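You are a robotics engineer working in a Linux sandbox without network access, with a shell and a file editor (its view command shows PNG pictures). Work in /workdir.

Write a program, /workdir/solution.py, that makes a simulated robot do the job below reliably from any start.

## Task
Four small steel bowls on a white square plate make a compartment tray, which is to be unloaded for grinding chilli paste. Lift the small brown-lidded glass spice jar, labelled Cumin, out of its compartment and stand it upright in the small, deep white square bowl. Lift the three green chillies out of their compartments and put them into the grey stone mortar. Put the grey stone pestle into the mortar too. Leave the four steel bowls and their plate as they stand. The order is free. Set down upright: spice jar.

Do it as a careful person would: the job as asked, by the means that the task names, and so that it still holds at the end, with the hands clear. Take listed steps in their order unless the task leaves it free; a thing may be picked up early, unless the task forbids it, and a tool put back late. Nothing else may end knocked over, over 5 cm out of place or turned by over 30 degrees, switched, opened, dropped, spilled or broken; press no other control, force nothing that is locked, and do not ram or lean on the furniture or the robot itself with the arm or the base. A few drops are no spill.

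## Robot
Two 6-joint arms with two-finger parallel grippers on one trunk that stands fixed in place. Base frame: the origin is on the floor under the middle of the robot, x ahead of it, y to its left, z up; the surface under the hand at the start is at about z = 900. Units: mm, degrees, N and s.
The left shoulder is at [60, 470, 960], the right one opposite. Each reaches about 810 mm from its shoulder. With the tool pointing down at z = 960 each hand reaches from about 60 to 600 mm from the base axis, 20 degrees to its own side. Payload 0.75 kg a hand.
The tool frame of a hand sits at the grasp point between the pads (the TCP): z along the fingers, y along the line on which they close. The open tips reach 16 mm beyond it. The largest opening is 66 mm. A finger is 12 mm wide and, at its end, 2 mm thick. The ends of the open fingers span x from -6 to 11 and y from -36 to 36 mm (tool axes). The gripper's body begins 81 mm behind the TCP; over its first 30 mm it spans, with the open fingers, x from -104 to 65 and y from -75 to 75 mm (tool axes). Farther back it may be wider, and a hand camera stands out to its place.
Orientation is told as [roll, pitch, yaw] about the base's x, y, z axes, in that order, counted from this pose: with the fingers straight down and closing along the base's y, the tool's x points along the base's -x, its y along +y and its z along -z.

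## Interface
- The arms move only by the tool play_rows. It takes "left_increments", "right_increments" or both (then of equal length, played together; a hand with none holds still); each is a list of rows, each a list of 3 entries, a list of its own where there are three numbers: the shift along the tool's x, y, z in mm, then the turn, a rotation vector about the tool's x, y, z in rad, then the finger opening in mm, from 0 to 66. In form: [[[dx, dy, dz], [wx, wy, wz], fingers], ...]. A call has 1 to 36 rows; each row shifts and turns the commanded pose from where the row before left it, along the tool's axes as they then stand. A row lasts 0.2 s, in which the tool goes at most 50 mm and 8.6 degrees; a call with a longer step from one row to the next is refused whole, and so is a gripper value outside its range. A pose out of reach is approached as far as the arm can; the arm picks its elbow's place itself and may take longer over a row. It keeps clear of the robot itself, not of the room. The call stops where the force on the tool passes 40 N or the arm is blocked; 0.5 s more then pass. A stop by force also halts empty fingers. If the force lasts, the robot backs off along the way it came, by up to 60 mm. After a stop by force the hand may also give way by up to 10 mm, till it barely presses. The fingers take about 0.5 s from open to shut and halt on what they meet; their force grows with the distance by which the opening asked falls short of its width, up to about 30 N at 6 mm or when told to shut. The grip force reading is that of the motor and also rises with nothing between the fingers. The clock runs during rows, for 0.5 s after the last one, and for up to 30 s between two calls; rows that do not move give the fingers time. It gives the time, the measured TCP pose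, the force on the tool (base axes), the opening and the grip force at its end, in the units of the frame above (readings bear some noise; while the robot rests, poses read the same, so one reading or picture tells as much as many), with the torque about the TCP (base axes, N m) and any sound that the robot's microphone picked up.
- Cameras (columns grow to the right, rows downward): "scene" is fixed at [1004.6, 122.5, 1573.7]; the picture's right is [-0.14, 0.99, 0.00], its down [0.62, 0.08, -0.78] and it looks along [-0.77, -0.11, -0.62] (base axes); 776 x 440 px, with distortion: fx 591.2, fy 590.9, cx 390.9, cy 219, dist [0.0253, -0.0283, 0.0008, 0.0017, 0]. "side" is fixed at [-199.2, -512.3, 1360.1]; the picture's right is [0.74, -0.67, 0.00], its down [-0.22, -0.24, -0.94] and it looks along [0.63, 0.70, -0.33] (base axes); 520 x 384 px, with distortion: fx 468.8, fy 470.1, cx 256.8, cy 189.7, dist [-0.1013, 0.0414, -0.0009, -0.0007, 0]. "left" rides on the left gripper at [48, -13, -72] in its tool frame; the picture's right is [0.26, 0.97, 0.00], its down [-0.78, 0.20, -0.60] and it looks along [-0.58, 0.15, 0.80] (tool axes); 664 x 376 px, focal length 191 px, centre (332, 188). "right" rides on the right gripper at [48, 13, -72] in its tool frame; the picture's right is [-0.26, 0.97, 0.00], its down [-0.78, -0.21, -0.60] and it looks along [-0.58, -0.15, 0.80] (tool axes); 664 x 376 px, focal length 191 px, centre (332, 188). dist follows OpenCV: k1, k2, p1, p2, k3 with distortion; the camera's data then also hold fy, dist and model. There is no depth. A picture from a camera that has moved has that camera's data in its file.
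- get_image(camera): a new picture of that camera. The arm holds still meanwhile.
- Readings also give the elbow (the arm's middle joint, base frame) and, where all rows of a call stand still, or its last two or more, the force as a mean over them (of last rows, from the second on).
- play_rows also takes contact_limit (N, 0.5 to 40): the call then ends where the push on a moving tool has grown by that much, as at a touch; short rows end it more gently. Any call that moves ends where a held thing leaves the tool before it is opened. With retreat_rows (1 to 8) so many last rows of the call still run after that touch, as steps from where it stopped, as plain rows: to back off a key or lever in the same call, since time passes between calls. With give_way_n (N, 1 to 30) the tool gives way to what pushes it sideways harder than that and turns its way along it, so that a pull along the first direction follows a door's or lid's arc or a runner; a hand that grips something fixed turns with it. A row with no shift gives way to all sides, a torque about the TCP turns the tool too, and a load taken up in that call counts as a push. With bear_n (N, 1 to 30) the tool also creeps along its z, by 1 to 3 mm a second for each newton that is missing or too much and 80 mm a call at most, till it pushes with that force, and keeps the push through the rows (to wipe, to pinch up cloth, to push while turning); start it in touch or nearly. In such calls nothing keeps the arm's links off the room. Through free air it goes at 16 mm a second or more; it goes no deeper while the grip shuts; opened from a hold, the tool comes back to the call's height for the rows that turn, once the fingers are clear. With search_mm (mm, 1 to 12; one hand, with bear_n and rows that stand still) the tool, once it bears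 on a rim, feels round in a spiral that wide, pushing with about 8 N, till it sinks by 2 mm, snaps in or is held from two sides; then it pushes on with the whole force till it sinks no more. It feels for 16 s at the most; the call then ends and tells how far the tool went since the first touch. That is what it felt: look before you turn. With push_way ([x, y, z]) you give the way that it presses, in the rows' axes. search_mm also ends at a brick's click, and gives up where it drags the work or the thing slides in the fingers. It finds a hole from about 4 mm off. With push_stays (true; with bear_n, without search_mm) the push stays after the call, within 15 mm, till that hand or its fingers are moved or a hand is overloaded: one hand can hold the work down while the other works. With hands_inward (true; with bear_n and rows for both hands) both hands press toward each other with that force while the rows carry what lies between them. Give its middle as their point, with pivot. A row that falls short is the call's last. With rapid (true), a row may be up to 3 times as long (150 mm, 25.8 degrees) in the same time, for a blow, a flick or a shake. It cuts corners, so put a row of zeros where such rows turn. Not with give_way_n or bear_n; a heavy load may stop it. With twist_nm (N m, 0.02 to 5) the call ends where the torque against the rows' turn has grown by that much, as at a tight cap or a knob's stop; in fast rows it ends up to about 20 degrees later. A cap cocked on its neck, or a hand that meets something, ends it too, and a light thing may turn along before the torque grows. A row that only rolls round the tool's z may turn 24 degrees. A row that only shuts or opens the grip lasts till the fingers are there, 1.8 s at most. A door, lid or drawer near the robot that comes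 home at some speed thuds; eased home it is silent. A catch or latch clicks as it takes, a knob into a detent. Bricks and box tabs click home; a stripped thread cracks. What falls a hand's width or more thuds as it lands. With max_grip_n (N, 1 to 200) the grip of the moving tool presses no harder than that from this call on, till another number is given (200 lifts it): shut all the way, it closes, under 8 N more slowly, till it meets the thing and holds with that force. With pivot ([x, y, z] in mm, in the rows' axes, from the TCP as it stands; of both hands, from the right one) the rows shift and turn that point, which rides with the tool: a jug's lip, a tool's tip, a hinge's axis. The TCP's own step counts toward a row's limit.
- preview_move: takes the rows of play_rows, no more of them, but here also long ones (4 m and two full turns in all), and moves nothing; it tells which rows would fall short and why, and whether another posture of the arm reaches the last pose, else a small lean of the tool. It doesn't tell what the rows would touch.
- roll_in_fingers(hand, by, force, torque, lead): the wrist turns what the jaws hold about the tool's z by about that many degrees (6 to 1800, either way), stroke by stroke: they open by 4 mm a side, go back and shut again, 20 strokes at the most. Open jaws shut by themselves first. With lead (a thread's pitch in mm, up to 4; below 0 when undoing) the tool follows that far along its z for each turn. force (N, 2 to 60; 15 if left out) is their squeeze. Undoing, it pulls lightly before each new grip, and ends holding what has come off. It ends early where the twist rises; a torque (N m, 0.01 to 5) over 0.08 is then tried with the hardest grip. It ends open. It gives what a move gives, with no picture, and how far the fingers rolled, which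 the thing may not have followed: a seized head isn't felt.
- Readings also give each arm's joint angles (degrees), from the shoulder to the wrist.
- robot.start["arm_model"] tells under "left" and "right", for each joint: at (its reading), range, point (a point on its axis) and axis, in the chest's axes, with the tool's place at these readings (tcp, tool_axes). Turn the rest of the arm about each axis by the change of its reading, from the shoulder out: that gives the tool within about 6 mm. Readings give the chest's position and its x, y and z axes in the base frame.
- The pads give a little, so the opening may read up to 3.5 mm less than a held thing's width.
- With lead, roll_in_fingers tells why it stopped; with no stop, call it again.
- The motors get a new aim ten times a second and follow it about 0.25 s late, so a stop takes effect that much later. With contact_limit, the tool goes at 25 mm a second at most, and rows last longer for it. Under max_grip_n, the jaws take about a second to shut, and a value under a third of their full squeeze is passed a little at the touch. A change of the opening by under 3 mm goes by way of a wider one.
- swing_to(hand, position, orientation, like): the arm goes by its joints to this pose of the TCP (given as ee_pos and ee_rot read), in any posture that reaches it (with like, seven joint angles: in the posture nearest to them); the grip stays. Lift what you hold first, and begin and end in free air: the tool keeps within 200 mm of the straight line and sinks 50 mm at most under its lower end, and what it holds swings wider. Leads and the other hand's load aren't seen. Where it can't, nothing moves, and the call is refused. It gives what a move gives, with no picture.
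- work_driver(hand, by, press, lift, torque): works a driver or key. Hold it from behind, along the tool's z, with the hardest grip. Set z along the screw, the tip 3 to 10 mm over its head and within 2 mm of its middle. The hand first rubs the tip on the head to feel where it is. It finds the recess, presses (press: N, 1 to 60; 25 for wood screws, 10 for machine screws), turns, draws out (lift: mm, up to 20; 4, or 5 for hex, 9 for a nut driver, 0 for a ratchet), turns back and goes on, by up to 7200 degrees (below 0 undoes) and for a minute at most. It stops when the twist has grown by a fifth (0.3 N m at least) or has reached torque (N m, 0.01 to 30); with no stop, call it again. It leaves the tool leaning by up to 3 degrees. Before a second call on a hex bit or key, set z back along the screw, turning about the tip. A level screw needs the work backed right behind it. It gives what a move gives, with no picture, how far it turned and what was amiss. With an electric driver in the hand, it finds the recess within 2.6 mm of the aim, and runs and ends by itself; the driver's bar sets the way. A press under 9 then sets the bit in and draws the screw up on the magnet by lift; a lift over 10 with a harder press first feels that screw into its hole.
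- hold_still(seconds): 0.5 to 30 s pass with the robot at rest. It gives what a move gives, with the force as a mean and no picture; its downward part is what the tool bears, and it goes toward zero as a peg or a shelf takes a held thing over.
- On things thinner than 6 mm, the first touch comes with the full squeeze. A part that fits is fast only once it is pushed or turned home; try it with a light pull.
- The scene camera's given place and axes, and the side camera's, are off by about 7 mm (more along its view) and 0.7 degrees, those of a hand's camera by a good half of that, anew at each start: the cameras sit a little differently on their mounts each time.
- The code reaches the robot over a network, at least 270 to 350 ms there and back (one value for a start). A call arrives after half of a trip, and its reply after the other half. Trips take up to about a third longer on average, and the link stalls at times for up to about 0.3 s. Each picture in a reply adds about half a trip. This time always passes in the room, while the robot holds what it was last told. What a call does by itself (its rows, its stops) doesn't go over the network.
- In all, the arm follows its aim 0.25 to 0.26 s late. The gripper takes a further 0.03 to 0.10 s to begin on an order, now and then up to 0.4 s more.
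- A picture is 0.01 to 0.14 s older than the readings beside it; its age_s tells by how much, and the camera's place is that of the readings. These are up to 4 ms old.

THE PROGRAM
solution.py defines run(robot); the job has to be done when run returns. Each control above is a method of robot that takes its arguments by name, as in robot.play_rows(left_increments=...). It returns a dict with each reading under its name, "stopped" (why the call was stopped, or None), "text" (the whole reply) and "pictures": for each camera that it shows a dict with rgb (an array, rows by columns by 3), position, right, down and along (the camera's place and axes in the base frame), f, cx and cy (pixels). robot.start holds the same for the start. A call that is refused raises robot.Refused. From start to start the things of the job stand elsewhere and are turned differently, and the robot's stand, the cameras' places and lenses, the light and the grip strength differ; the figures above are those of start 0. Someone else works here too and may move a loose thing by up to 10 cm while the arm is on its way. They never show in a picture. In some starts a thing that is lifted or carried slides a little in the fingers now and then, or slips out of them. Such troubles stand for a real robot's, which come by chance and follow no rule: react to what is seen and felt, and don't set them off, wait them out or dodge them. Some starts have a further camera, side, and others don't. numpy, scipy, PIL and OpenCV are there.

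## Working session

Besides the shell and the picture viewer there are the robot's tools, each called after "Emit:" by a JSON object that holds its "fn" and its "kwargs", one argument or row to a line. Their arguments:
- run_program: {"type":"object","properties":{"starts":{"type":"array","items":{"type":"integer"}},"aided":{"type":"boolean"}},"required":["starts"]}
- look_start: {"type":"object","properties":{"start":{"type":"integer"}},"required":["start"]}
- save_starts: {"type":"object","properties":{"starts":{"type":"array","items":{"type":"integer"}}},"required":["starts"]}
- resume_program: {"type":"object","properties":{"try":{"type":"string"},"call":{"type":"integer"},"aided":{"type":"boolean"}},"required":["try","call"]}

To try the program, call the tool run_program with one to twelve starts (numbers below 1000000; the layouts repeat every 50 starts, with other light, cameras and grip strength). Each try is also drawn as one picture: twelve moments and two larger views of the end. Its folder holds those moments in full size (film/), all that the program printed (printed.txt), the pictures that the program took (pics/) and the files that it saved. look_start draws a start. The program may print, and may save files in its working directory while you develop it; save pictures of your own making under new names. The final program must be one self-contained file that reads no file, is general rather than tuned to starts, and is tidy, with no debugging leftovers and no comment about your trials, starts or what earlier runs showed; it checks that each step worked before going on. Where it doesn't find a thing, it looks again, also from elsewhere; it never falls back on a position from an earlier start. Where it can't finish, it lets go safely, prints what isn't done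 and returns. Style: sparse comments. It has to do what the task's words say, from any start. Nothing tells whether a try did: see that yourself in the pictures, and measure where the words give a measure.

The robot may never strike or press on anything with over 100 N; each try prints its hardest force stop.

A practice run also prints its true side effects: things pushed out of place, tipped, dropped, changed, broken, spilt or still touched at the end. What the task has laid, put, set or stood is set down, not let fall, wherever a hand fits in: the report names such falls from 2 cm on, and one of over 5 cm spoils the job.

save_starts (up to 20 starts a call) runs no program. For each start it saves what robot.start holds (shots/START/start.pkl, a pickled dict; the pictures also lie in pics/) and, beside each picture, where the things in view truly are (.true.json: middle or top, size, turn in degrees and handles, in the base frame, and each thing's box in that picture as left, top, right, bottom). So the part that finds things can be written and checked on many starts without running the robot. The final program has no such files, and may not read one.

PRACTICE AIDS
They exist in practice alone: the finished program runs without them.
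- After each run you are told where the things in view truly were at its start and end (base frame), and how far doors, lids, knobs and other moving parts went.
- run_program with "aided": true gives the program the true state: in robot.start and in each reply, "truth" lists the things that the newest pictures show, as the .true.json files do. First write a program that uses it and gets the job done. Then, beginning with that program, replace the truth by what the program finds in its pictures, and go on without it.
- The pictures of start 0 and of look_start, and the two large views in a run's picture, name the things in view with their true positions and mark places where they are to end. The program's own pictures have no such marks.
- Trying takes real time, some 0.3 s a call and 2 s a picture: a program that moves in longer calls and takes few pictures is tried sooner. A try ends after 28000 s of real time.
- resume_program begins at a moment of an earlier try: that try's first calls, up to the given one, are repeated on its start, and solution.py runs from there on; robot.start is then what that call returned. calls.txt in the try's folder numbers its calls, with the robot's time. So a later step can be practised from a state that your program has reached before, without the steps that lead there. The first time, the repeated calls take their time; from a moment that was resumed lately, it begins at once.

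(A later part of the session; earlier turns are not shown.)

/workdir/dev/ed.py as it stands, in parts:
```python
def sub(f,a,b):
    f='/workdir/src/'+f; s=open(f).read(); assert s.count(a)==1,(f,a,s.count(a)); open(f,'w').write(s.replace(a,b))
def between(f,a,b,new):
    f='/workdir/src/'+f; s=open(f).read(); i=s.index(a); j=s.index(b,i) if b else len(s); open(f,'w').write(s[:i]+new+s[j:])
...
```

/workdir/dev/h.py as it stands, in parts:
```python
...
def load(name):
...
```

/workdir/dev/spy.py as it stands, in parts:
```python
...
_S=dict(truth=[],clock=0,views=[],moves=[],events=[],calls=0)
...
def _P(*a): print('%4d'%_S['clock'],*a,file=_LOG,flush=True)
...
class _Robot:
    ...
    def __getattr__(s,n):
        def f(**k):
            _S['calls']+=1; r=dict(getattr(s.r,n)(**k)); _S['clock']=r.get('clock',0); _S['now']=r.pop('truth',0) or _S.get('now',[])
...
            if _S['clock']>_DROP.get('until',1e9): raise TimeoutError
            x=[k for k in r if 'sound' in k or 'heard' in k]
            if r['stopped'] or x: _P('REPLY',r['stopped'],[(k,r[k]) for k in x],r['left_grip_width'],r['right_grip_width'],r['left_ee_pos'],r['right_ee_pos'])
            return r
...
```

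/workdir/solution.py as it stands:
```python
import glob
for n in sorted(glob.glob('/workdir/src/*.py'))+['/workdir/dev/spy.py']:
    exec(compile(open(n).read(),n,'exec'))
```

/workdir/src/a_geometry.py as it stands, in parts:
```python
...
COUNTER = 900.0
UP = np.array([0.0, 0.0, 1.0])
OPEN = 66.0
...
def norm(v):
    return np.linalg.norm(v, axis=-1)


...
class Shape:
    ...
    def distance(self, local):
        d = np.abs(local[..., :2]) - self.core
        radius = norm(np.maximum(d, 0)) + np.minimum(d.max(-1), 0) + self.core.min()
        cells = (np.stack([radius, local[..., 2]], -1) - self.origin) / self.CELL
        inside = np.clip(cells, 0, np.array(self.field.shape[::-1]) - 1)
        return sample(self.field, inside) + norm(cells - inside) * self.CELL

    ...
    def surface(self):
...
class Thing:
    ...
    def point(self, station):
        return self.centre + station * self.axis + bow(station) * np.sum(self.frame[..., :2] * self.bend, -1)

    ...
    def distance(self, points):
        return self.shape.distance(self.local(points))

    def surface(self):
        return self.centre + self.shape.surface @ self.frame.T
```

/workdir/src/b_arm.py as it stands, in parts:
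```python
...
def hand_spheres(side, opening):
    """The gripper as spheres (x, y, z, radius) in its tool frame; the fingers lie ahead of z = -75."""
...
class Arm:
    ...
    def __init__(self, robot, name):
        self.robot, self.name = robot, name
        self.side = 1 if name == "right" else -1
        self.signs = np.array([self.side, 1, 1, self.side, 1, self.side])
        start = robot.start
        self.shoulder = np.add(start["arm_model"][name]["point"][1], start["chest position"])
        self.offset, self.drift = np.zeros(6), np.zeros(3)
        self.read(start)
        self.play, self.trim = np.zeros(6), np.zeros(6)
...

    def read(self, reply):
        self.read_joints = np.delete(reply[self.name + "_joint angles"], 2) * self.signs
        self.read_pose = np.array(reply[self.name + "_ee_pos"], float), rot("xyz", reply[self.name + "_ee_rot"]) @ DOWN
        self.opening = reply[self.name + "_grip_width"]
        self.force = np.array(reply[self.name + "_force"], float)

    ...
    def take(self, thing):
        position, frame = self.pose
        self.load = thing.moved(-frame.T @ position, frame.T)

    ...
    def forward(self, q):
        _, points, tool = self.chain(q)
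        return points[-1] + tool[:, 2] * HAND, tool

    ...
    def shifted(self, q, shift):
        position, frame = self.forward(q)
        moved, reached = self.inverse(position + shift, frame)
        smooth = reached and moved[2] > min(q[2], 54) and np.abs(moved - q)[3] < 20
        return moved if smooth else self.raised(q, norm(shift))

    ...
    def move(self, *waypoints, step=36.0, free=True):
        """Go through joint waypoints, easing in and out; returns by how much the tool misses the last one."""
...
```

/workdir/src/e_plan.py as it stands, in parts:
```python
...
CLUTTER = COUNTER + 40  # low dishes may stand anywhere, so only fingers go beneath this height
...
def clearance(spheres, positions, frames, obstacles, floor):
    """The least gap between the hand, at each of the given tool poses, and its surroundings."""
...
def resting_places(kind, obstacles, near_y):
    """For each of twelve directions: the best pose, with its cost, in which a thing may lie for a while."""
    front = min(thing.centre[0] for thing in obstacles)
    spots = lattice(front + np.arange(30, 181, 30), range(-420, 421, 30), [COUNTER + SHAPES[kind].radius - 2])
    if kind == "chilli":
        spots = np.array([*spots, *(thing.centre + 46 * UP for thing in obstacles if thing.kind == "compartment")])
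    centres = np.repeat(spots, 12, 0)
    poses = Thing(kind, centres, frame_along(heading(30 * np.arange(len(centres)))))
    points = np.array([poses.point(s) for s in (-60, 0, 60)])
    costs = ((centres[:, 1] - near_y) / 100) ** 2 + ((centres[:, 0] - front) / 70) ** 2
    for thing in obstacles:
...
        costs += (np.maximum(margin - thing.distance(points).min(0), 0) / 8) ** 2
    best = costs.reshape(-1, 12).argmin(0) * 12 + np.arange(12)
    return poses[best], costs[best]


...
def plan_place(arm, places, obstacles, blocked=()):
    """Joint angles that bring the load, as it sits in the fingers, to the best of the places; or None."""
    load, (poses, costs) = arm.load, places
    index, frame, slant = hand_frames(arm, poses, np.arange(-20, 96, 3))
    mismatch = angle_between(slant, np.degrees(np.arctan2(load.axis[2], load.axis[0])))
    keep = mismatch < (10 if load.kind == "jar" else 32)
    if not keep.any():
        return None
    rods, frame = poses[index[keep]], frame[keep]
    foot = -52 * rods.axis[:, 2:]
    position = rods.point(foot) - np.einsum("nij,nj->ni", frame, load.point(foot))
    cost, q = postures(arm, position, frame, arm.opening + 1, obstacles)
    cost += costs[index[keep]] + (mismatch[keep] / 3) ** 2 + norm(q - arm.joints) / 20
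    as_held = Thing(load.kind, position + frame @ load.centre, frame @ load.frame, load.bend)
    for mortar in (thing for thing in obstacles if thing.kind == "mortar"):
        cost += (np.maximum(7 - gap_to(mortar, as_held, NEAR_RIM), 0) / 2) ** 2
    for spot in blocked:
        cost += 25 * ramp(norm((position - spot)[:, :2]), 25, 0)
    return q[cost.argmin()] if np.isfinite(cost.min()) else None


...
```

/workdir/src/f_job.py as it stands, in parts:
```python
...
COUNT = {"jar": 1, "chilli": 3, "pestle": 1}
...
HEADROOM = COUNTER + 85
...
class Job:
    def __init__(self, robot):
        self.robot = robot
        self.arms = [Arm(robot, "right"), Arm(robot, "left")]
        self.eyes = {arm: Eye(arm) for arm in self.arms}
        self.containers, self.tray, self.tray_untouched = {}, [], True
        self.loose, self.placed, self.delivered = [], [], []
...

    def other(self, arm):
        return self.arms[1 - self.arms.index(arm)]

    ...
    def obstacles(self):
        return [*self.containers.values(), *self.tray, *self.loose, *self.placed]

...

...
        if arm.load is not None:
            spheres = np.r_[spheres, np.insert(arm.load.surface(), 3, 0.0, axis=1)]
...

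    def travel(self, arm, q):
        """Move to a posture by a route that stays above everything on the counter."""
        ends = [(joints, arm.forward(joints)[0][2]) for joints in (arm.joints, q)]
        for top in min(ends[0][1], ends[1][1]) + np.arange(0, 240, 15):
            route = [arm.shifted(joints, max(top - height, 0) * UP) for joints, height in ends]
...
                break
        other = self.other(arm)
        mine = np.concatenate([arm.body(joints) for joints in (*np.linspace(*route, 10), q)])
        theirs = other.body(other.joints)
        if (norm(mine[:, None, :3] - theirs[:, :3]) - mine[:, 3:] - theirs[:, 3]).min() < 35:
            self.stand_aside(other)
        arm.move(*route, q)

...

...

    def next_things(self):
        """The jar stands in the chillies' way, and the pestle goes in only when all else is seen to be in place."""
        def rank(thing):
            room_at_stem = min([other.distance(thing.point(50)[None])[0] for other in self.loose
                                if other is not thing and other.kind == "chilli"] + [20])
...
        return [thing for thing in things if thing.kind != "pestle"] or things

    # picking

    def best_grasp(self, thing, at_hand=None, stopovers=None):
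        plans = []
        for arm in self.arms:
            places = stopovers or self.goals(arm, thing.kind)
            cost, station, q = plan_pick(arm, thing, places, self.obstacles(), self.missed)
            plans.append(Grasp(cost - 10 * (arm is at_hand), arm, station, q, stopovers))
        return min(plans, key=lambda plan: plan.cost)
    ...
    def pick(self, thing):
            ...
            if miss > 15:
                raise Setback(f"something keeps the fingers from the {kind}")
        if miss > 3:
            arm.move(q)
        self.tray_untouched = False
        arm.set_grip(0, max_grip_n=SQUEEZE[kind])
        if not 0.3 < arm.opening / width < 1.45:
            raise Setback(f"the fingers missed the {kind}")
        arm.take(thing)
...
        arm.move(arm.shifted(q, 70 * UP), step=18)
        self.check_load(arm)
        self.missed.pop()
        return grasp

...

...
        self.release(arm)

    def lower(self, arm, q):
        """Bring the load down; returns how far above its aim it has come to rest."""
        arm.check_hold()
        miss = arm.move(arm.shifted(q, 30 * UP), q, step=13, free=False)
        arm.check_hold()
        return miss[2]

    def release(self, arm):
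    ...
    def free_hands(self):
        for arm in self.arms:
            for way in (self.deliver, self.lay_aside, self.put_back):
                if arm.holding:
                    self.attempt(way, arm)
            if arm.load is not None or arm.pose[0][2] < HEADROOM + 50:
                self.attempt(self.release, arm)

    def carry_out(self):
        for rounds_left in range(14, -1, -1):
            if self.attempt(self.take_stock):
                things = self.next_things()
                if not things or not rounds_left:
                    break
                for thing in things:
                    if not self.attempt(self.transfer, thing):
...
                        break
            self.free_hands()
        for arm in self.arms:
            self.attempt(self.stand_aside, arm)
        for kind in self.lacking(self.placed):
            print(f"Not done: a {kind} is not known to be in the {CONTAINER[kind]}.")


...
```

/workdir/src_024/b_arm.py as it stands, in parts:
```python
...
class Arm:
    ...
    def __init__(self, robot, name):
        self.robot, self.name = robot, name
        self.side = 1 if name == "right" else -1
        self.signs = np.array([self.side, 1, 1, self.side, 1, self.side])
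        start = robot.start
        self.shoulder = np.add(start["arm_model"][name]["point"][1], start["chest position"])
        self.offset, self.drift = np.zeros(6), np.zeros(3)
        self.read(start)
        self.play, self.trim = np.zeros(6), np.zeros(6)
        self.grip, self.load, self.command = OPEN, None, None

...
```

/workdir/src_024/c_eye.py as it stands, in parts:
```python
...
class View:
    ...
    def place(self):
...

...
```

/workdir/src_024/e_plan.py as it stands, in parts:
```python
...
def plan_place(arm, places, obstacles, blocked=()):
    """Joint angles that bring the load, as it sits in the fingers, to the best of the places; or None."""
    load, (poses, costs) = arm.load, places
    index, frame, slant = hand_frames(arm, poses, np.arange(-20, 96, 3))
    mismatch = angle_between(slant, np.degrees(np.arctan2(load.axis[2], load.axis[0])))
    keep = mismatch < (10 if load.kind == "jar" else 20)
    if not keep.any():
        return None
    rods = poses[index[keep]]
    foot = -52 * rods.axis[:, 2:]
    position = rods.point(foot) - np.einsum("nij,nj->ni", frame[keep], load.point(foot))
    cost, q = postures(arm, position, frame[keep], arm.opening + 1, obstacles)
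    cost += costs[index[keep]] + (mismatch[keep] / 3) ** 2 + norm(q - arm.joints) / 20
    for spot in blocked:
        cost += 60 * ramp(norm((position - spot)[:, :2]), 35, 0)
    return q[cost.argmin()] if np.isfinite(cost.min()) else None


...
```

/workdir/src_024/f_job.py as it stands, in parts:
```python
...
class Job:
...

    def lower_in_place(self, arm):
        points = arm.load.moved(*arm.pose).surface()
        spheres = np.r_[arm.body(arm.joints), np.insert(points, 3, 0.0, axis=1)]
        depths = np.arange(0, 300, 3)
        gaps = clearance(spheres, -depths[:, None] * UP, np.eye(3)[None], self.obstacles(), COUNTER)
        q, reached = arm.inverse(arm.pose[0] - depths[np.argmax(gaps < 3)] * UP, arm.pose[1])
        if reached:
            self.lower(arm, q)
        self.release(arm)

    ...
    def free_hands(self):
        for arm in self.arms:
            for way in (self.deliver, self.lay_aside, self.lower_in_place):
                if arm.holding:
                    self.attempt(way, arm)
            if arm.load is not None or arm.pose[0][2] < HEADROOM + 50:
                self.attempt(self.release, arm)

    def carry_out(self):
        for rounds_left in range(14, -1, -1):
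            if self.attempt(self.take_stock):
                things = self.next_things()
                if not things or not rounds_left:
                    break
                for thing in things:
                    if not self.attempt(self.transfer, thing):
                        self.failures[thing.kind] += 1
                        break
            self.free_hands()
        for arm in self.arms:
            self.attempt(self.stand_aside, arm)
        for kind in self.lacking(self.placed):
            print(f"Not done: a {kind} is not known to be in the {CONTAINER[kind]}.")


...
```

```bash
cd /workdir/dev && grep -c "put_back" ../src/f_job.py; python - <<'EOF'
from ed import *
sub(P,'''        margin = np.where(centres[:, 2] < CLUTTER, *{"compartment": (115, -9), "plate": (70, 0)}.get(thing.kind, (70, 45)))
''','''        on_counter, on_tray = {"compartment": (115, -9), "plate": (70, 0)}.get(thing.kind, (70, 45))
        margin = np.where(centres[:, 2] < CLUTTER, on_counter, on_tray)
''')
sub(P,'(10 if load.kind == "jar" else 20)','(10 if load.kind == "jar" else 32)')
sub(A,'''self.grip, self.load, self.command = OPEN, None, None''','''self.grip, self.load, self.taken_at, self.command = OPEN, None, None, None''')
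between(J,'    def travel(self, arm, q):','        other = self.other(arm)\n        mine','''    def gaps(self, arm, path, opening, floor):
        """How near the hand and its load come to the known things, for each posture of a path."""
        spheres = hand_spheres(arm.side, opening)
        if arm.load is not None:
            spheres = np.r_[spheres, np.insert(arm.load.surface(), 3, 0.0, axis=1)]
        positions, frames = map(np.array, zip(*map(arm.forward, path)))
        return clearance(spheres, positions, frames, self.obstacles(), floor)

    def travel(self, arm, q):
        """Move to a posture by a route that stays above everything on the counter."""
        ends = [(joints, arm.forward(joints)[0][2]) for joints in (arm.joints, q)]
        for top in min(ends[0][1], ends[1][1]) + np.arange(0, 240, 15):
            route = [arm.shifted(joints, max(top - height, 0) * UP) for joints, height in ends]
            if self.gaps(arm, np.linspace(*route, 16), OPEN, HEADROOM).min() > 20:
                break
''')
between(J,'    def lower_in_place(self, arm):','    def lower(self','''    def put_back(self, arm):
        path = [arm.shifted(arm.taken_at, height * UP) for height in range(130, -1, -5)]
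        touching = self.gaps(arm, path, arm.opening, COUNTER) < 0
        self.travel(arm, path[0])
        self.lower(arm, path[touching.argmax() if touching.any() else -1])
        self.release(arm)

''')
sub(J,'self.lower_in_place)','self.put_back)')
sub(J,'''        arm.take(thing)
        arm.move(arm.shifted(q, 70 * UP), step=18)''','''        arm.take(thing)
        arm.taken_at = q
        arm.move(arm.shifted(q, 70 * UP), step=18)''')
sub(J,'''self.views, self.missed, self.failures = [], [], dict.fromkeys(COUNT, 0)''','''self.views, self.missed, self.failed = [], [], []''')
between(J,'    def next_things(self):','    # picking','''    def failures(self, thing):
        return sum(other.kind == thing.kind and norm(other.centre - thing.centre) < 35 for other in self.failed)

    def next_things(self):
        """The jar stands in the chillies' way, and the pestle goes in only when all else is seen to be in place."""
        def rank(thing):
            room_at_stem = min([other.distance(thing.point(50)[None])[0] for other in self.loose
                                if other is not thing and other.kind == "chilli"] + [20])
            return self.failures(thing) // 2, list(COUNT).index(thing.kind), -room_at_stem - thing.centre[0] / 3
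        things = sorted((thing for thing in self.loose if self.failures(thing) < 4), key=rank)
        return [thing for thing in things if thing.kind != "pestle"] or things

''')
sub(J,'self.failures[thing.kind] += 1','self.failed.append(thing)')
s=open('spy.py').read()
s=s.replace("""            if _S['clock']>_DROP""","""            for t in _S['now']:
                if t['name']=='small steel bowl':
                    K=_S.setdefault('bowls',[]); c=np.r_[t['centre'][:2],t['yaw']*.5]; i=[i for i,u in enumerate(K) if norm((u-c)[:2])<45]
                    if not i: K.append(c)
                    elif norm(K[i[0]]-c)>3: _P('NUDGE',K[i[0]][:2],(c-K[i[0]])*[1,1,2],'call',_S['calls'],[f.name for f in traceback.extract_stack() if 'src' in f.filename][-6:-2]); K[i[0]]=c
            if _S['clock']>_DROP""")
open('spy.py','w').write(s)
EOF
sed -i 's/RELAY\\|/RELAY\\|NUDGE\\|/' S; cd ..; echo '{"seed":0,"rows":[5,40],"most":2,"jar":0,"chilli":0,"pestle":0,"until":400}' > dev/drop.json; cp dev/stub.py solution.py; cd dev; OMP_NUM_THREADS=1 python p1.py 0 | cut -c1-250
```

```text
0
0 746 |cR 73 s20 t76 r0 Tsl74 az51 r21 z78 |cL 45 s-10 t28 r15 sl62 az25 r18 z68 |cL 54 s-10 t24 r-6 sl69 az-69 r14 z71 |pL 6 s-32 t58 r0 sl56 az-37 r24 z86 21s
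```

Emit:
{"fn": "run_program", "kwargs": {
  "starts": [200,210,216,217,209,213],
  "aided": true
}}

```text
start 200: the program ran to its end; ended at 403 s after 155 calls; force stops 0; side effects: none; picture: runs/028_start200/film.png
truly, at the start (base frame, mm): spice jar middle [403.0, -73.0, 957.0], turned -90.0 degrees; square bowl middle [326.0, 71.0, 929.0], turned 1.0 degrees; chilli middle [403.0, -167.0, 949.0], turned -90.0 degrees; mortar middle [521.0, 117.0, 945.0], turned -89.0 degrees; chilli middle [497.0, -73.0, 949.0], turned -90.0 degrees; chilli middle [497.0, -167.0, 949.0], turned -90.0 degrees; pestle middle [371.0, 267.0, 919.0], turned 107.0 degrees; lid middle [403.0, -73.0, 1001.0], turned -90.0 degrees; socket switch middle [532.0, -680.0, 1109.0], turned to 8.0 degrees (shut -8.0, open 8.0); peeled garlic clove middle [560.0, -428.0, 908.0]; mixer plug middle [610.0, -673.0, 1110.0], turned -180.0 degrees; garlic bowl middle [570.0, -430.0, 912.0], turned -90.0 degrees; small steel bowl middle [403.0, -73.0, 921.0], turned -90.0 degrees; peeled garlic clove middle [580.0, -431.0, 908.0]; small steel bowl middle [403.0, -167.0, 921.0], turned -90.0 degrees; small steel bowl middle [497.0, -73.0, 921.0], turned -90.0 degrees
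truly, at the end (base frame, mm): spice jar middle [320.0, 73.0, 953.0], turned -90.0 degrees; square bowl middle [326.0, 71.0, 929.0], turned 1.0 degrees; chilli middle [496.0, 89.0, 982.0], turned -125.0 degrees; mortar middle [521.0, 117.0, 945.0], turned -89.0 degrees; chilli middle [547.0, 107.0, 973.0], turned -171.0 degrees; chilli middle [514.0, 145.0, 974.0], turned 63.0 degrees; pestle middle [371.0, 267.0, 919.0], turned 107.0 degrees; socket switch middle [532.0, -680.0, 1109.0], turned to 8.0 degrees (shut -8.0, open 8.0); mixer plug middle [610.0, -673.0, 1110.0], turned -180.0 degrees; peeled garlic clove middle [560.0, -428.0, 908.0]; garlic bowl middle [570.0, -430.0, 912.0], turned -90.0 degrees; peeled garlic clove middle [580.0, -431.0, 908.0]; chilli paste bowl middle [585.0, 297.0, 918.0], turned -90.0 degrees; measuring jug middle [650.0, 635.0, 972.0], turned -110.0 degrees; small steel bowl middle [403.0, -167.0, 921.0], turned -90.0 degrees; square plate middle [645.0, 356.0, 908.0], turned -85.0 degrees
truly, parts that move: socket switch turns from -8 (shut) to 8 (open) degrees: 8 at the start, 8 to 8 on the way, 8 at the end; top right counter unit drawer slides from 0 (shut) to 475 (open) mm: 0 at the start, 0 to 0 on the way, 0 at the end

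start 210: the program ran to its end; ended at 401 s after 157 calls; force stops 0; side effects: none; picture: runs/028_start210/film.png
truly, at the start (base frame, mm): spice jar middle [453.0, -73.0, 957.0], turned -90.0 degrees; square bowl middle [370.0, 92.0, 929.0], turned 21.0 degrees; chilli middle [453.0, -167.0, 949.0], turned -90.0 degrees; mortar middle [538.0, 105.0, 945.0], turned 90.0 degrees; chilli middle [547.0, -73.0, 949.0], turned -90.0 degrees; chilli middle [547.0, -167.0, 949.0], turned -90.0 degrees; pestle middle [441.0, 277.0, 919.0], turned -159.0 degrees; lid middle [453.0, -73.0, 1001.0], turned -90.0 degrees; socket switch middle [582.0, -680.0, 1109.0], turned to 8.0 degrees (shut -8.0, open 8.0); small steel bowl middle [453.0, -73.0, 921.0], turned -90.0 degrees; peeled garlic clove middle [610.0, -428.0, 908.0]; garlic bowl middle [620.0, -430.0, 912.0], turned -90.0 degrees; mixer plug middle [660.0, -673.0, 1110.0], turned -180.0 degrees; peeled garlic clove middle [630.0, -431.0, 908.0]; small steel bowl middle [453.0, -167.0, 921.0], turned -90.0 degrees; small steel bowl middle [547.0, -73.0, 921.0], turned -90.0 degrees
truly, at the end (base frame, mm): spice jar middle [371.0, 94.0, 953.0], turned -85.0 degrees; square bowl middle [370.0, 92.0, 929.0], turned 21.0 degrees; chilli middle [533.0, 101.0, 964.0], turned -129.0 degrees; mortar middle [538.0, 105.0, 945.0], turned 90.0 degrees; chilli middle [569.0, 100.0, 977.0], turned 179.0 degrees; chilli middle [521.0, 84.0, 966.0], turned -160.0 degrees; pestle middle [441.0, 277.0, 919.0], turned -159.0 degrees; lid middle [371.0, 94.0, 997.0], turned -85.0 degrees; mixer plug middle [660.0, -673.0, 1110.0], turned -180.0 degrees; peeled garlic clove middle [610.0, -428.0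, 908.0]; garlic bowl middle [620.0, -430.0, 912.0], turned -90.0 degrees; peeled garlic clove middle [630.0, -431.0, 908.0]; small steel bowl middle [453.0, -167.0, 921.0], turned -91.0 degrees; chilli paste bowl middle [635.0, 297.0, 918.0], turned -90.0 degrees; small steel bowl middle [547.0, -167.0, 921.0], turned -90.0 degrees; top right counter unit drawer middle [553.0, -445.0, 779.0], slid to 0.0 (shut 0.0, open 475.0)
truly, parts that move: socket switch turns from -8 (shut) to 8 (open) degrees: 8 at the start, 8 to 8 on the way, 8 at the end; top right counter unit drawer slides from 0 (shut) to 475 (open) mm: 0 at the start, 0 to 0 on the way, 0 at the end

start 216: the program ran to its end; ended at 403 s after 156 calls; force stops 0; side effects: none; picture: runs/028_start216/film.png
truly, at the start (base frame, mm): spice jar middle [453.0, -73.0, 957.0], turned -90.0 degrees; square bowl middle [376.0, 117.0, 929.0], turned 82.0 degrees; chilli middle [453.0, -167.0, 949.0], turned -90.0 degrees; mortar middle [553.0, 117.0, 945.0], turned 111.0 degrees; chilli middle [547.0, -73.0, 949.0], turned -90.0 degrees; chilli middle [547.0, -167.0, 949.0], turned -90.0 degrees; pestle middle [463.0, 314.0, 919.0], turned -141.0 degrees; socket switch middle [582.0, -680.0, 1109.0], turned to 8.0 degrees (shut -8.0, open 8.0); peeled garlic clove middle [610.0, -428.0, 908.0]; garlic bowl middle [620.0, -430.0, 912.0], turned -90.0 degrees; mixer plug middle [660.0, -673.0, 1110.0], turned -180.0 degrees; peeled garlic clove middle [630.0, -431.0, 908.0]; small steel bowl middle [453.0, -167.0, 921.0], turned -90.0 degrees; chilli paste bowl middle [635.0, 297.0, 918.0], turned -90.0 degrees
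truly, at the end (base frame, mm): spice jar middle [384.0, 109.0, 953.0], turned -78.0 degrees; square bowl middle [376.0, 117.0, 929.0], turned 82.0 degrees; chilli middle [454.0, -167.0, 949.0], turned -90.0 degrees; mortar middle [553.0, 117.0, 945.0], turned 111.0 degrees; chilli middle [577.0, 96.0, 976.0], turned 165.0 degrees; chilli middle [563.0, 115.0, 957.0], turned 18.0 degrees; pestle middle [463.0, 314.0, 919.0], turned -141.0 degrees; lid middle [384.0, 109.0, 997.0], turned -78.0 degrees; small steel bowl middle [453.0, -167.0, 921.0], turned -90.0 degrees; small steel bowl middle [453.0, -73.0, 921.0], turned -90.0 degrees; square plate middle [500.0, -120.0, 908.0], turned -90.0 degrees; small steel bowl middle [557.0, -164.0, 921.0], turned -90.0 degrees; small steel bowl middle [562.0, -86.0, 921.0], turned -82.0 degrees; chilli paste bowl middle [635.0, 297.0, 918.0], turned -90.0 degrees; peeled garlic clove middle [610.0, -428.0, 908.0]; garlic bowl middle [620.0, -430.0, 912.0], turned -90.0 degrees
truly, parts that move: socket switch turns from -8 (shut) to 8 (open) degrees: 8 at the start, 8 to 8 on the way, 8 at the end; top right counter unit drawer slides from 0 (shut) to 475 (open) mm: 0 at the start, 0 to 0 on the way, 0 at the end
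the left arm stopped in row 7 (left hand): the held thing left the tool; the commanded pose is now the measured one

start 217: the program ran to its end; ended at 401 s after 150 calls; force stops 0; side effects: none; picture: runs/028_start217/film.png
truly, at the start (base frame, mm): spice jar middle [403.0, -73.0, 957.0], turned -90.0 degrees; square bowl middle [319.0, 139.0, 929.0], turned 84.0 degrees; chilli middle [403.0, -167.0, 949.0], turned -90.0 degrees; mortar middle [506.0, 130.0, 945.0], turned 122.0 degrees; chilli middle [497.0, -73.0, 949.0], turned -90.0 degrees; chilli middle [497.0, -167.0, 949.0], turned -90.0 degrees; pestle middle [407.0, 334.0, 919.0], turned -173.0 degrees; lid middle [403.0, -73.0, 1001.0], turned -90.0 degrees; small steel bowl middle [403.0, -73.0, 921.0], turned -90.0 degrees; small steel bowl middle [403.0, -167.0, 921.0], turned -90.0 degrees; square plate middle [450.0, -120.0, 908.0], turned -90.0 degrees; small steel bowl middle [497.0, -73.0, 921.0], turned -90.0 degrees; small steel bowl middle [497.0, -167.0, 921.0], turned -90.0 degrees
truly, at the end (base frame, mm): spice jar middle [321.0, 132.0, 953.0], turned -85.0 degrees; square bowl middle [319.0, 139.0, 929.0], turned 84.0 degrees; chilli middle [546.0, 140.0, 978.0], turned -159.0 degrees; mortar middle [506.0, 130.0, 945.0], turned 122.0 degrees; chilli middle [524.0, 120.0, 967.0], turned -163.0 degrees; chilli middle [508.0, 142.0, 957.0], turned 39.0 degrees; pestle middle [407.0, 334.0, 919.0], turned -173.0 degrees; socket switch middle [532.0, -680.0, 1109.0], turned to 8.0 degrees (shut -8.0, open 8.0); mixer plug middle [610.0, -673.0, 1110.0], turned -180.0 degrees; peeled garlic clove middle [560.0, -428.0, 908.0]; garlic bowl middle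 [570.0, -430.0, 912.0], turned -90.0 degrees; peeled garlic clove middle [580.0, -431.0, 908.0]; chilli paste bowl middle [585.0, 297.0, 918.0], turned -90.0 degrees; lid middle [321.0, 132.0, 997.0], turned -85.0 degrees; measuring jug middle [650.0, 635.0, 972.0], turned -110.0 degrees; small steel bowl middle [403.0, -167.0, 921.0], turned -91.0 degrees
truly, parts that move: top right counter unit drawer slides from 0 (shut) to 475 (open) mm: 0 at the start, 0 to 0 on the way, 0 at the end; socket switch turns from -8 (shut) to 8 (open) degrees: 8 at the start, 8 to 8 on the way, 8 at the end

start 209: the program ran to its end; ended at 413 s after 167 calls; force stops 0; side effects: chilli was let fall 2 cm into its place; picture: runs/028_start209/film.png
truly, at the start (base frame, mm): spice jar middle [453.0, -123.0, 957.0], turned -90.0 degrees; square bowl middle [373.0, 87.0, 929.0], turned 172.0 degrees; chilli middle [453.0, -217.0, 949.0], turned -90.0 degrees; mortar middle [564.0, 64.0, 945.0], turned -110.0 degrees; chilli middle [547.0, -123.0, 949.0], turned -90.0 degrees; chilli middle [547.0, -217.0, 949.0], turned -90.0 degrees; pestle middle [417.0, 245.0, 919.0], turned 91.0 degrees; lid middle [453.0, -123.0, 1001.0], turned -90.0 degrees; small steel bowl middle [453.0, -123.0, 921.0], turned -90.0 degrees; small steel bowl middle [453.0, -217.0, 921.0], turned -90.0 degrees; square plate middle [500.0, -170.0, 908.0], turned -90.0 degrees; small steel bowl middle [547.0, -123.0, 921.0], turned -90.0 degrees; small steel bowl middle [547.0, -217.0, 921.0], turned -90.0 degrees
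truly, at the end (base frame, mm): spice jar middle [373.0, 85.0, 953.0], turned -71.0 degrees; square bowl middle [373.0, 87.0, 929.0], turned 172.0 degrees; chilli middle [561.0, 38.0, 967.0], turned -139.0 degrees; mortar middle [554.0, 40.0, 945.0], turned -120.0 degrees; chilli middle [566.0, 64.0, 968.0], turned 175.0 degrees; chilli middle [564.0, 42.0, 958.0], turned 169.0 degrees; pestle middle [417.0, 245.0, 919.0], turned 91.0 degrees; lid middle [373.0, 85.0, 997.0], turned -71.0 degrees; small steel bowl middle [453.0, -123.0, 921.0], turned -90.0 degrees; small steel bowl middle [453.0, -217.0, 921.0], turned -90.0 degrees; small steel bowl middle [548.0, -123.0, 921.0], turned -90.0 degrees; square plate middle [500.0, -170.0, 908.0], turned -90.0 degrees; small steel bowl middle [547.0, -217.0, 921.0], turned -90.0 degrees; chilli paste bowl middle [635.0, 247.0, 918.0], turned -90.0 degrees
truly, parts that move: socket switch turns from -8 (shut) to 8 (open) degrees: 8 at the start, 8 to 8 on the way, 8 at the end

start 213: the program ran to its end; ended at 401 s after 154 calls; force stops 0; side effects: none; picture: runs/028_start213/film.png
truly, at the start (base frame, mm): spice jar middle [403.0, -73.0, 957.0], turned -90.0 degrees; square bowl middle [345.0, 100.0, 929.0], turned -90.0 degrees; chilli middle [403.0, -167.0, 949.0], turned -90.0 degrees; mortar middle [500.0, 114.0, 945.0], turned 12.0 degrees; chilli middle [497.0, -73.0, 949.0], turned -90.0 degrees; chilli middle [497.0, -167.0, 949.0], turned -90.0 degrees; pestle middle [436.0, 291.0, 919.0], turned 130.0 degrees; lid middle [403.0, -73.0, 1001.0], turned -90.0 degrees; small steel bowl middle [403.0, -167.0, 921.0], turned -90.0 degrees; small steel bowl middle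 [403.0, -73.0, 921.0], turned -90.0 degrees; square plate middle [450.0, -120.0, 908.0], turned -90.0 degrees; small steel bowl middle [497.0, -167.0, 921.0], turned -90.0 degrees; small steel bowl middle [497.0, -73.0, 921.0], turned -90.0 degrees
truly, at the end (base frame, mm): spice jar middle [346.0, 99.0, 953.0], turned -84.0 degrees; square bowl middle [345.0, 100.0, 929.0], turned -90.0 degrees; chilli middle [510.0, 120.0, 966.0], turned -155.0 degrees; mortar middle [500.0, 114.0, 945.0], turned 12.0 degrees; chilli middle [513.0, 98.0, 965.0], turned -169.0 degrees; chilli middle [506.0, 129.0, 959.0], turned 72.0 degrees; pestle middle [436.0, 291.0, 919.0], turned 130.0 degrees; lid middle [346.0, 99.0, 997.0], turned -84.0 degrees; socket switch middle [532.0, -680.0, 1109.0], turned to 8.0 degrees (shut -8.0, open 8.0); mixer plug middle [610.0, -673.0, 1110.0], turned -180.0 degrees; peeled garlic clove middle [560.0, -428.0, 908.0]; garlic bowl middle [570.0, -430.0, 912.0], turned -90.0 degrees; small steel bowl middle [403.0, -73.0, 921.0], turned -90.0 degrees; peeled garlic clove middle [580.0, -431.0, 908.0]; small steel bowl middle [497.0, -74.0, 921.0], turned -90.0 degrees; chilli paste bowl middle [585.0, 297.0, 918.0], turned -90.0 degrees
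truly, parts that move: socket switch turns from -8 (shut) to 8 (open) degrees: 8 at the start, 8 to 8 on the way, 8 at the end; top right counter unit drawer slides from 0 (shut) to 475 (open) mm: 0 at the start, 0 to 0 on the way, 0 at the end
```

```bash
cd /workdir; cat > dev/R <<'EOF'
#!/bin/bash
for d in /workdir/runs/$1_*; do echo -n "$(basename $d): "; grep "RELEASED\|lowered" $d/log.txt | grep -v jar | sed -E 's/\.0?([],]| )/\1/g; s/  */ /g; s/\[ /[/g; s/RELEASED (.)\w+ err .* moved (\[[^]]*\]).*/R\1\2/; s/lowered short/L/; s/ z \[([0-9]+),.*/ z\1/; s/ err //' | cut -d' ' -f3- | tail -n +2 | tr '\n' ';'; echo; done
EOF
chmod +x dev/R; dev/S 028; dev/R 028; dev/L 028_start216 225 300 "find bowl"
```

```text
== 028_start200 4 picks, down: 4.6F9 8.5F25 1.6F10 2.8F6 

== 028_start209 5 picks, down: 0.5F9 12.2F29 -1.6F26 -0.9F21 
 269 MOVED mortar [-10. -24. 0.] yaw -110.0 -120.0 v41

== 028_start210 4 picks, down: 5.2F7 5.4F4 6.9F12 12.1F9 
 244 NUDGE [547. -73.] [ 10. -15. 2.] call 97 ['pick', 'move', 'trace', 'play_rows']
 247 NUDGE [557. -88.] [ 2. -3. 1.] call 98 ['transfer', 'pick', 'set_grip', 'play_rows']

== 028_start213 4 picks, down: 3.5F9 6.4F10 4.4F9 3.1F12 

== 028_start216 5 picks, down: 5.8F8 10.2F7 2.9F5 
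 123 REPLY stopped in row 7 (left hand): the held thing left the tool; the commanded pose is now the measured 
 123 SETBACK the left arm stopped in row 7 (left hand): the held thing left the tool; the commanded pose is no
 124 SWING [-54.3 32.8 60.1 -0.3 35.8 0.4]
 284 NUDGE [ 547. -167.] [9. 2. 1.] call 119 ['transfer', 'pick', 'set_grip', 'play_rows']
 353 NUDGE [547. -73.] [ 11. -13. 1.] call 141 ['pick', 'move', 'trace', 'play_rows']
 355 NUDGE [558. -86.] [ 2. -3. 2.] call 142 ['transfer', 'pick', 'set_grip', 'play_rows']
 357 NUDGE [560. -89.] [2. 3. 5.] call 143 ['pick', 'move', 'trace', 'play_rows']

== 028_start217 4 picks, down: 3.F5 5.6F13 7.4F6 0.7F6 

028_start200: L 8[-1 -1 8] z922;Rc[7 17 -9];L 1[1 -6 -13] z924;Rc[12 -1 -13];L 2[-3 -7 -3] z922;Rc[-2 -3 -2];
028_start209: L 12[-1 -2 -15] z939;Rc[16 15 -26];L -1[-5 2 -10] z918;Rc[2 -25 -11];L 0[-1 -2 -9] z919;Rc[-1 -6 -11];
028_start210: L 5[-2 4 0] z921;Rc[-9 -5 -4];L 6[-1 2 -2] z917;Rc[5 0 -3];L 12[-5 1 7] z921;Rc[0 4 -20];
028_start213: L 6[3 3 2] z923;Rc[9 16 -11];L 4[-2 5 -5] z918;Rc[-5 -1 -11];L 3[-4 -1 -1] z919;Rc[0 -1 -10];
028_start216: L 10[-2 -0 6] z921;Rc[30 11 -26];L 2[-4 5 -8] z916;Rc[3 -1 -2];
028_start217: L 5[2 2 5] z923;Rc[20 -7 -27];L 7[1 5 -7] z920;Rc[16 5 -11];L 0[-6 -5 -17] z931;Rc[21 3 -16];
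 226 move pick miss [ 1.6 0.4 -12. ] g 36.1 F11
 226 check_load v38 0.52 jar(451,-73,1019) az-56 el84 err[-2,2,3] y-84 t1 z965-1066 0.89/0.4
 226 place [-48. 1. 127. 0. -16. -0.] [381.9 109.7 992.6] jar(379,113,951) az-48 el83
 238 check_load v40 0.43 jar(379,114,1044) az-48 el80 err[-2,2,4] y-78 t3 z989-1091 0.70/0.4
 238 place [-48. 2. 126. 0. -15. -0.] [384.5 106.2 994.3] jar(380,111,950) az-48 el80
 246 move lower miss [ 1.7 -0. 5.8] g 36.1 F8
 246 lowered short 5 err [-3. 2. 3.] z [902.0, 1005.0] call 104
 249 grip 50.1 -> 50.2 [ 386.4 106.1 1000.5]
 255 RELEASED jar err [-3. 2. 3.] z [902.0, 1005.0] moved [-1. 1. 0.] z [903.0, 1003.0]
 255 PICK chilli(549,-167,948) az-89 el0 err[2,0,-1] y-90 t3 z939-959 call 108 rss 321
 255 plan right 99 28 [ 29. 33. 64. 1. 69. 118.] 2.2s
 270 inspect v42 0.72 chilli(541,-172,957) az-89 el0 err[-6,-5,8] y-90 t3 z939-959 0.91/1.0 0.77/1.0
 270 plan right 66 28 [ 27. 38. 52. 7. 84. 116.] 2.3s
 276 pick v43 0.75 chilli(542,-171,955) az-89 el0 err[-5,-4,6] y-90 t3 z939-959 0.90/1.0 0.79/1.0 0.78/1.0
 279 move pick miss [1.3 2.2 4.8] g 34.0 F4
 279 pick v44 0.78 chilli(543,-171,953) az-90 el0 err[-4,-4,4] y-90 t3 z939-959 0.79/1.0 0.84/1.0 0.85/0.8
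 281 move pick miss [-0.1 1.3 -1. ] g 34.0 F5
 284 NUDGE [ 547. -167.] [9. 2. 1.] call 119 ['transfer', 'pick', 'set_grip', 'play_rows']
 284 grip 0.0 -> 14.0 [ 541.2 -202.8 951. ]
 287 move pick miss [-1. -0.7 -3.7] g 14.0 F6
 287 check_load v45 0.23 chilli(539,-177,1023) az-90 el0 err[-5,-5,0] y-94 t71 z996-1050 0.40/0.4
 287 place [48. 52. 45. 6. 6. 1.] [ 569.6 97.7 1007.6] chilli(564,100,980) az-19 el82
 294 check_load v47 0.43 chilli(557,95,1095) az-95 el76 err[-1,-1,6] y-11 t101 z1026-1152 0.66/0.5
 294 aside v46 0.99/0.5 chilli(556,95,1087) az10 el77 err[-2,-1,-2] y-11 t101 z1026-1152
 294 find mortar v46/1 0.33 mortar(553,117,900) err[0,0,0]
 294 place [50. 45. 62. -5. -6. 5.] [ 536.5 91.1 1004.6] chilli(537,95,980) az-125 el84
```

```bash
cd /workdir && dev/L 028_start210 215 250 "find bowl"; echo; dev/L 028_start209 195 300 "find bowl\|move pick\| pick v\|inspect\|grip" ; cat dev/peek.py; cp dev/peek.py solution.py
```

```text
 227 inspect v33 0.83 chilli(551,-72,944) az-86 el0 err[1,1,-2] y-87 t8 z930-963 0.96/1.0 0.98/1.0
 227 plan left 57 -10 [-47. 50. 45. -1. 35. 51.] 5.3s
 236 pick v34 0.82 chilli(551,-75,944) az-85 el0 err[1,-2,-2] y-87 t8 z930-963 0.93/1.0 0.97/1.0 0.83/1.0
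 241 move pick miss [0.5 1. 0.5] g 31.9 F15
 241 pick v35 0.73 chilli(548,-77,949) az-84 el2 err[-2,-4,3] y-87 t8 z930-963 0.82/1.0 0.84/1.0 0.72/1.0
 244 NUDGE [547. -73.] [ 10. -15. 2.] call 97 ['pick', 'move', 'trace', 'play_rows']
 244 move pick miss [ 0.2 -0.9 -0. ] g 31.9 F29
 247 NUDGE [557. -88.] [ 2. -3. 1.] call 98 ['transfer', 'pick', 'set_grip', 'play_rows']
 247 grip 0.0 -> 14.0 [543. -67.3 954.6]
 249 move pick miss [-1. -0.4 -5.6] g 14.0 F8
 249 check_load v36 0.69 chilli(544,-78,1016) az-92 el13 err[-2,-3,2] y-88 t6 z997-1030 0.93/0.6
 249 place [-36. 32. 64. -1. 50. 165.] [558.7 102.8 980.5] chilli(558,100,964) az173 el-56

 202 RELEASED chilli err [ -1. -2. -15.] z [939.0, 1063.0] moved [ 16. 15. -26.] z [920.0, 1030.0]
 202 PICK chilli(546,-122,945) az-87 el1 err[-5,1,-1] y-87 t13 z930-963 call 84 rss 397
 202 plan right 87 -20 [ 47. 40. 57. -31. 66. -36.] 3.6s
 214 plan right 60 -20 [ 40. 42. 49. -8. 72. -55.] 3.6s
 232 check_load v36 0.74 chilli(544,-130,1007) az-84 el-3 err[-4,-6,-6] y-87 t11 z992-1033 1.00/0.6
 232 place [48. 51. 46. 0. 13. 11.] [571.7 86.5 992.2] chilli(565,88,969) az-159 el-64
 238 move travel miss [ 0.3 -3.3 9.5] g 12.9 F8
 238 check_load v38 0.68 chilli(558,79,1086) az-170 el-71 err[-7,1,-8] y172 t88 z1032-1156 0.98/0.6
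 238 aside v37 0.92/0.6 chilli(561,80,1089) az-167 el-70 err[-4,2,-5] y172 t88 z1032-1156
 238 find mortar v37/1 0.24 mortar(561,65,900) err[-3,1,0]
 238 place [46. 50. 45. -1. 17. 1.] [580.7 70.7 995.6] chilli(578,70,973) az-131 el-61
 242 check_load v40 0.64 chilli(570,62,1072) az-130 el-71 err[-4,1,-10] y-147 t78 z1018-1145 0.85/0.7
 242 aside v39 0.88/0.5 chilli(572,65,1082) az-130 el-71 err[-2,4,0] y-147 t78 z1018-1145
 242 find mortar v39/1 0.25 mortar(561,65,900) err[-3,1,0]
 242 place [48. 50. 48. -1. 12. 12.] [567.6 84.8 995.6] chilli(562,88,971) az-158 el-64
 249 move lower miss [-1.9 1.9 -1.6] g 12.9 F26
 249 lowered short -1 err [ -5. 2. -10.] z [918.0, 1040.0] call 104
 259 RELEASED chilli err [ -5. 2. -10.] z [918.0, 1040.0] moved [ 2. -25. -11.] z [916.0, 1020.0]
 259 PICK chilli(453,-220,949) az-89 el0 err[0,-3,0] y-90 t1 z939-960 call 108 rss 425
 259 plan right 52 -20 [ 35. 27. 72. 0. 83. -56.] 3.6s
 269 MOVED mortar [-10. -24. 0.] yaw -110.0 -120.0 v41
 275 plan right 30 -20 [ 35. 32. 62. 0. 96. -56.] 4.4s
 294 check_load v45 0.37 chilli(448,-225,1019) az-90 el0 err[-1,-5,-4] y-88 t44 z1003-1043 0.53/0.5
 294 place [45. 46. 53. 2. 14. -3.] [578.7 54.4 996.8] chilli(575,51,974) az-137 el-68
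 300 check_load v47 0.39 chilli(567,44,1083) az-143 el-76 err[-1,-2,-8] y-122 t83 z1029-1154 0.44/0.4
 300 aside v46 0.92/0.5 chilli(565,42,1087) az-146 el-80 err[-3,-4,-4] y-122 t83 z1029-1154
 300 find mortar v46/1 0.25 mortar(551,40,900) err[-3,0,0]
import numpy as np, cv2
def run(robot):
    ims=[]
    P={h:np.array(robot.start[h+'_ee_pos']) for h in('left','right')}
    h=min(P,key=lambda h:P[h][2]); c=P[h]
    print(h,c,robot.start[h+'_ee_rot'],robot.start[h+'_joint angles'],robot.start[h+'_force'],robot.start[h+'_moment'])
    for cam in('scene','left','right','side'):
        try: r=robot.get_image(camera=cam)
        except Exception as e: continue
        p=r['pictures'][cam]
        if cam=='scene':
            for t in r.get('truth',[]):
                if t['name'] in('chilli','mortar','pestle','spice jar'): print(t['name'],t['centre'],t['yaw'],t['tilt'],t['foot_top_z'])
        q=np.array([p['right'],p['down'],p['along']])@(c-p['position']); u=q[:2]/q[2]*p['f']+[p['cx'],p['cy']]
        s=200/(130*p['f']/q[2]) if cam!=h else 1.2
        ims.append(cv2.warpAffine(p['rgb'][:,:,::-1].copy(),np.array([[s,0,200-s*u[0]],[0,s,200-s*u[1]]]),(400,400),flags=cv2.INTER_CUBIC))
    cv2.imwrite('/workdir/dev/g1.png',np.hstack(ims))
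```

Emit:
{"fn": "resume_program", "kwargs": {
  "try": "028_start210",
  "call": 97,
  "aided": true
}}

```text
start 210: the program ran to its end; ended at 247 s after 4 calls; force stops 0; side effects: katori is still touched; picture: runs/029_start210/film.png
truly, at the start (base frame, mm): spice jar middle [453.0, -73.0, 957.0], turned -90.0 degrees; square bowl middle [370.0, 92.0, 929.0], turned 21.0 degrees; chilli middle [453.0, -167.0, 949.0], turned -90.0 degrees; mortar middle [538.0, 105.0, 945.0], turned 90.0 degrees; chilli middle [547.0, -73.0, 949.0], turned -90.0 degrees; chilli middle [547.0, -167.0, 949.0], turned -90.0 degrees; pestle middle [441.0, 277.0, 919.0], turned -159.0 degrees; lid middle [453.0, -73.0, 1001.0], turned -90.0 degrees; socket switch middle [582.0, -680.0, 1109.0], turned to 8.0 degrees (shut -8.0, open 8.0); small steel bowl middle [453.0, -73.0, 921.0], turned -90.0 degrees; peeled garlic clove middle [610.0, -428.0, 908.0]; garlic bowl middle [620.0, -430.0, 912.0], turned -90.0 degrees; mixer plug middle [660.0, -673.0, 1110.0], turned -180.0 degrees; peeled garlic clove middle [630.0, -431.0, 908.0]; small steel bowl middle [453.0, -167.0, 921.0], turned -90.0 degrees; small steel bowl middle [547.0, -73.0, 921.0], turned -90.0 degrees
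truly, at the end (base frame, mm): spice jar middle [371.0, 94.0, 953.0], turned -85.0 degrees; square bowl middle [370.0, 92.0, 929.0], turned 21.0 degrees; chilli middle [453.0, -167.0, 949.0], turned -90.0 degrees; mortar middle [538.0, 105.0, 945.0], turned 90.0 degrees; chilli middle [548.0, -74.0, 948.0], turned -85.0 degrees; chilli middle [510.0, 79.0, 980.0], turned -146.0 degrees; pestle middle [441.0, 277.0, 919.0], turned -159.0 degrees; small steel bowl middle [557.0, -88.0, 929.0], turned -88.0 degrees; square plate middle [500.0, -120.0, 908.0], turned -90.0 degrees; small steel bowl middle [453.0, -73.0, 921.0], turned -90.0 degrees; small steel bowl middle [547.0, -167.0, 921.0], turned -90.0 degrees; small steel bowl middle [453.0, -167.0, 921.0], turned -90.0 degrees; lid middle [371.0, 94.0, 997.0], turned -85.0 degrees; steel tumbler middle [744.0, -287.0, 953.0], turned -90.0 degrees; socket switch middle [582.0, -680.0, 1109.0], turned to 8.0 degrees (shut -8.0, open 8.0); mixer plug middle [660.0, -673.0, 1110.0], turned -180.0 degrees
truly, parts that move: socket switch turns from -8 (shut) to 8 (open) degrees: 8 at the start, 8 to 8 on the way, 8 at the end; top right counter unit drawer slides from 0 (shut) to 475 (open) mm: 0 at the start, 0 to 0 on the way, 0 at the end
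left [549.3 -56.3 948.9] [38.9, -30.5, -106.1] [46.8, 51.2, 0.0, 42.3, 1.7, 38.6, -49.3] [-19.1, 21.1, -2.1] [-0.3, -0.15, 0.0]
spice jar [371.0, 94.0, 953.0] -85.0 0 [903.0, 1003.0]
chilli [453.0, -167.0, 949.0] -90.0 1 [939.0, 960.0]
mortar [538.0, 105.0, 945.0] 90.0 0 [900.0, 990.0]
chilli [548.0, -74.0, 948.0] -85.0 13 [925.0, 971.0]
chilli [510.0, 79.0, 980.0] -146.0 109 [919.0, 1042.0]
pestle [441.0, 277.0, 919.0] -159.0 0 [900.0, 939.0]
```

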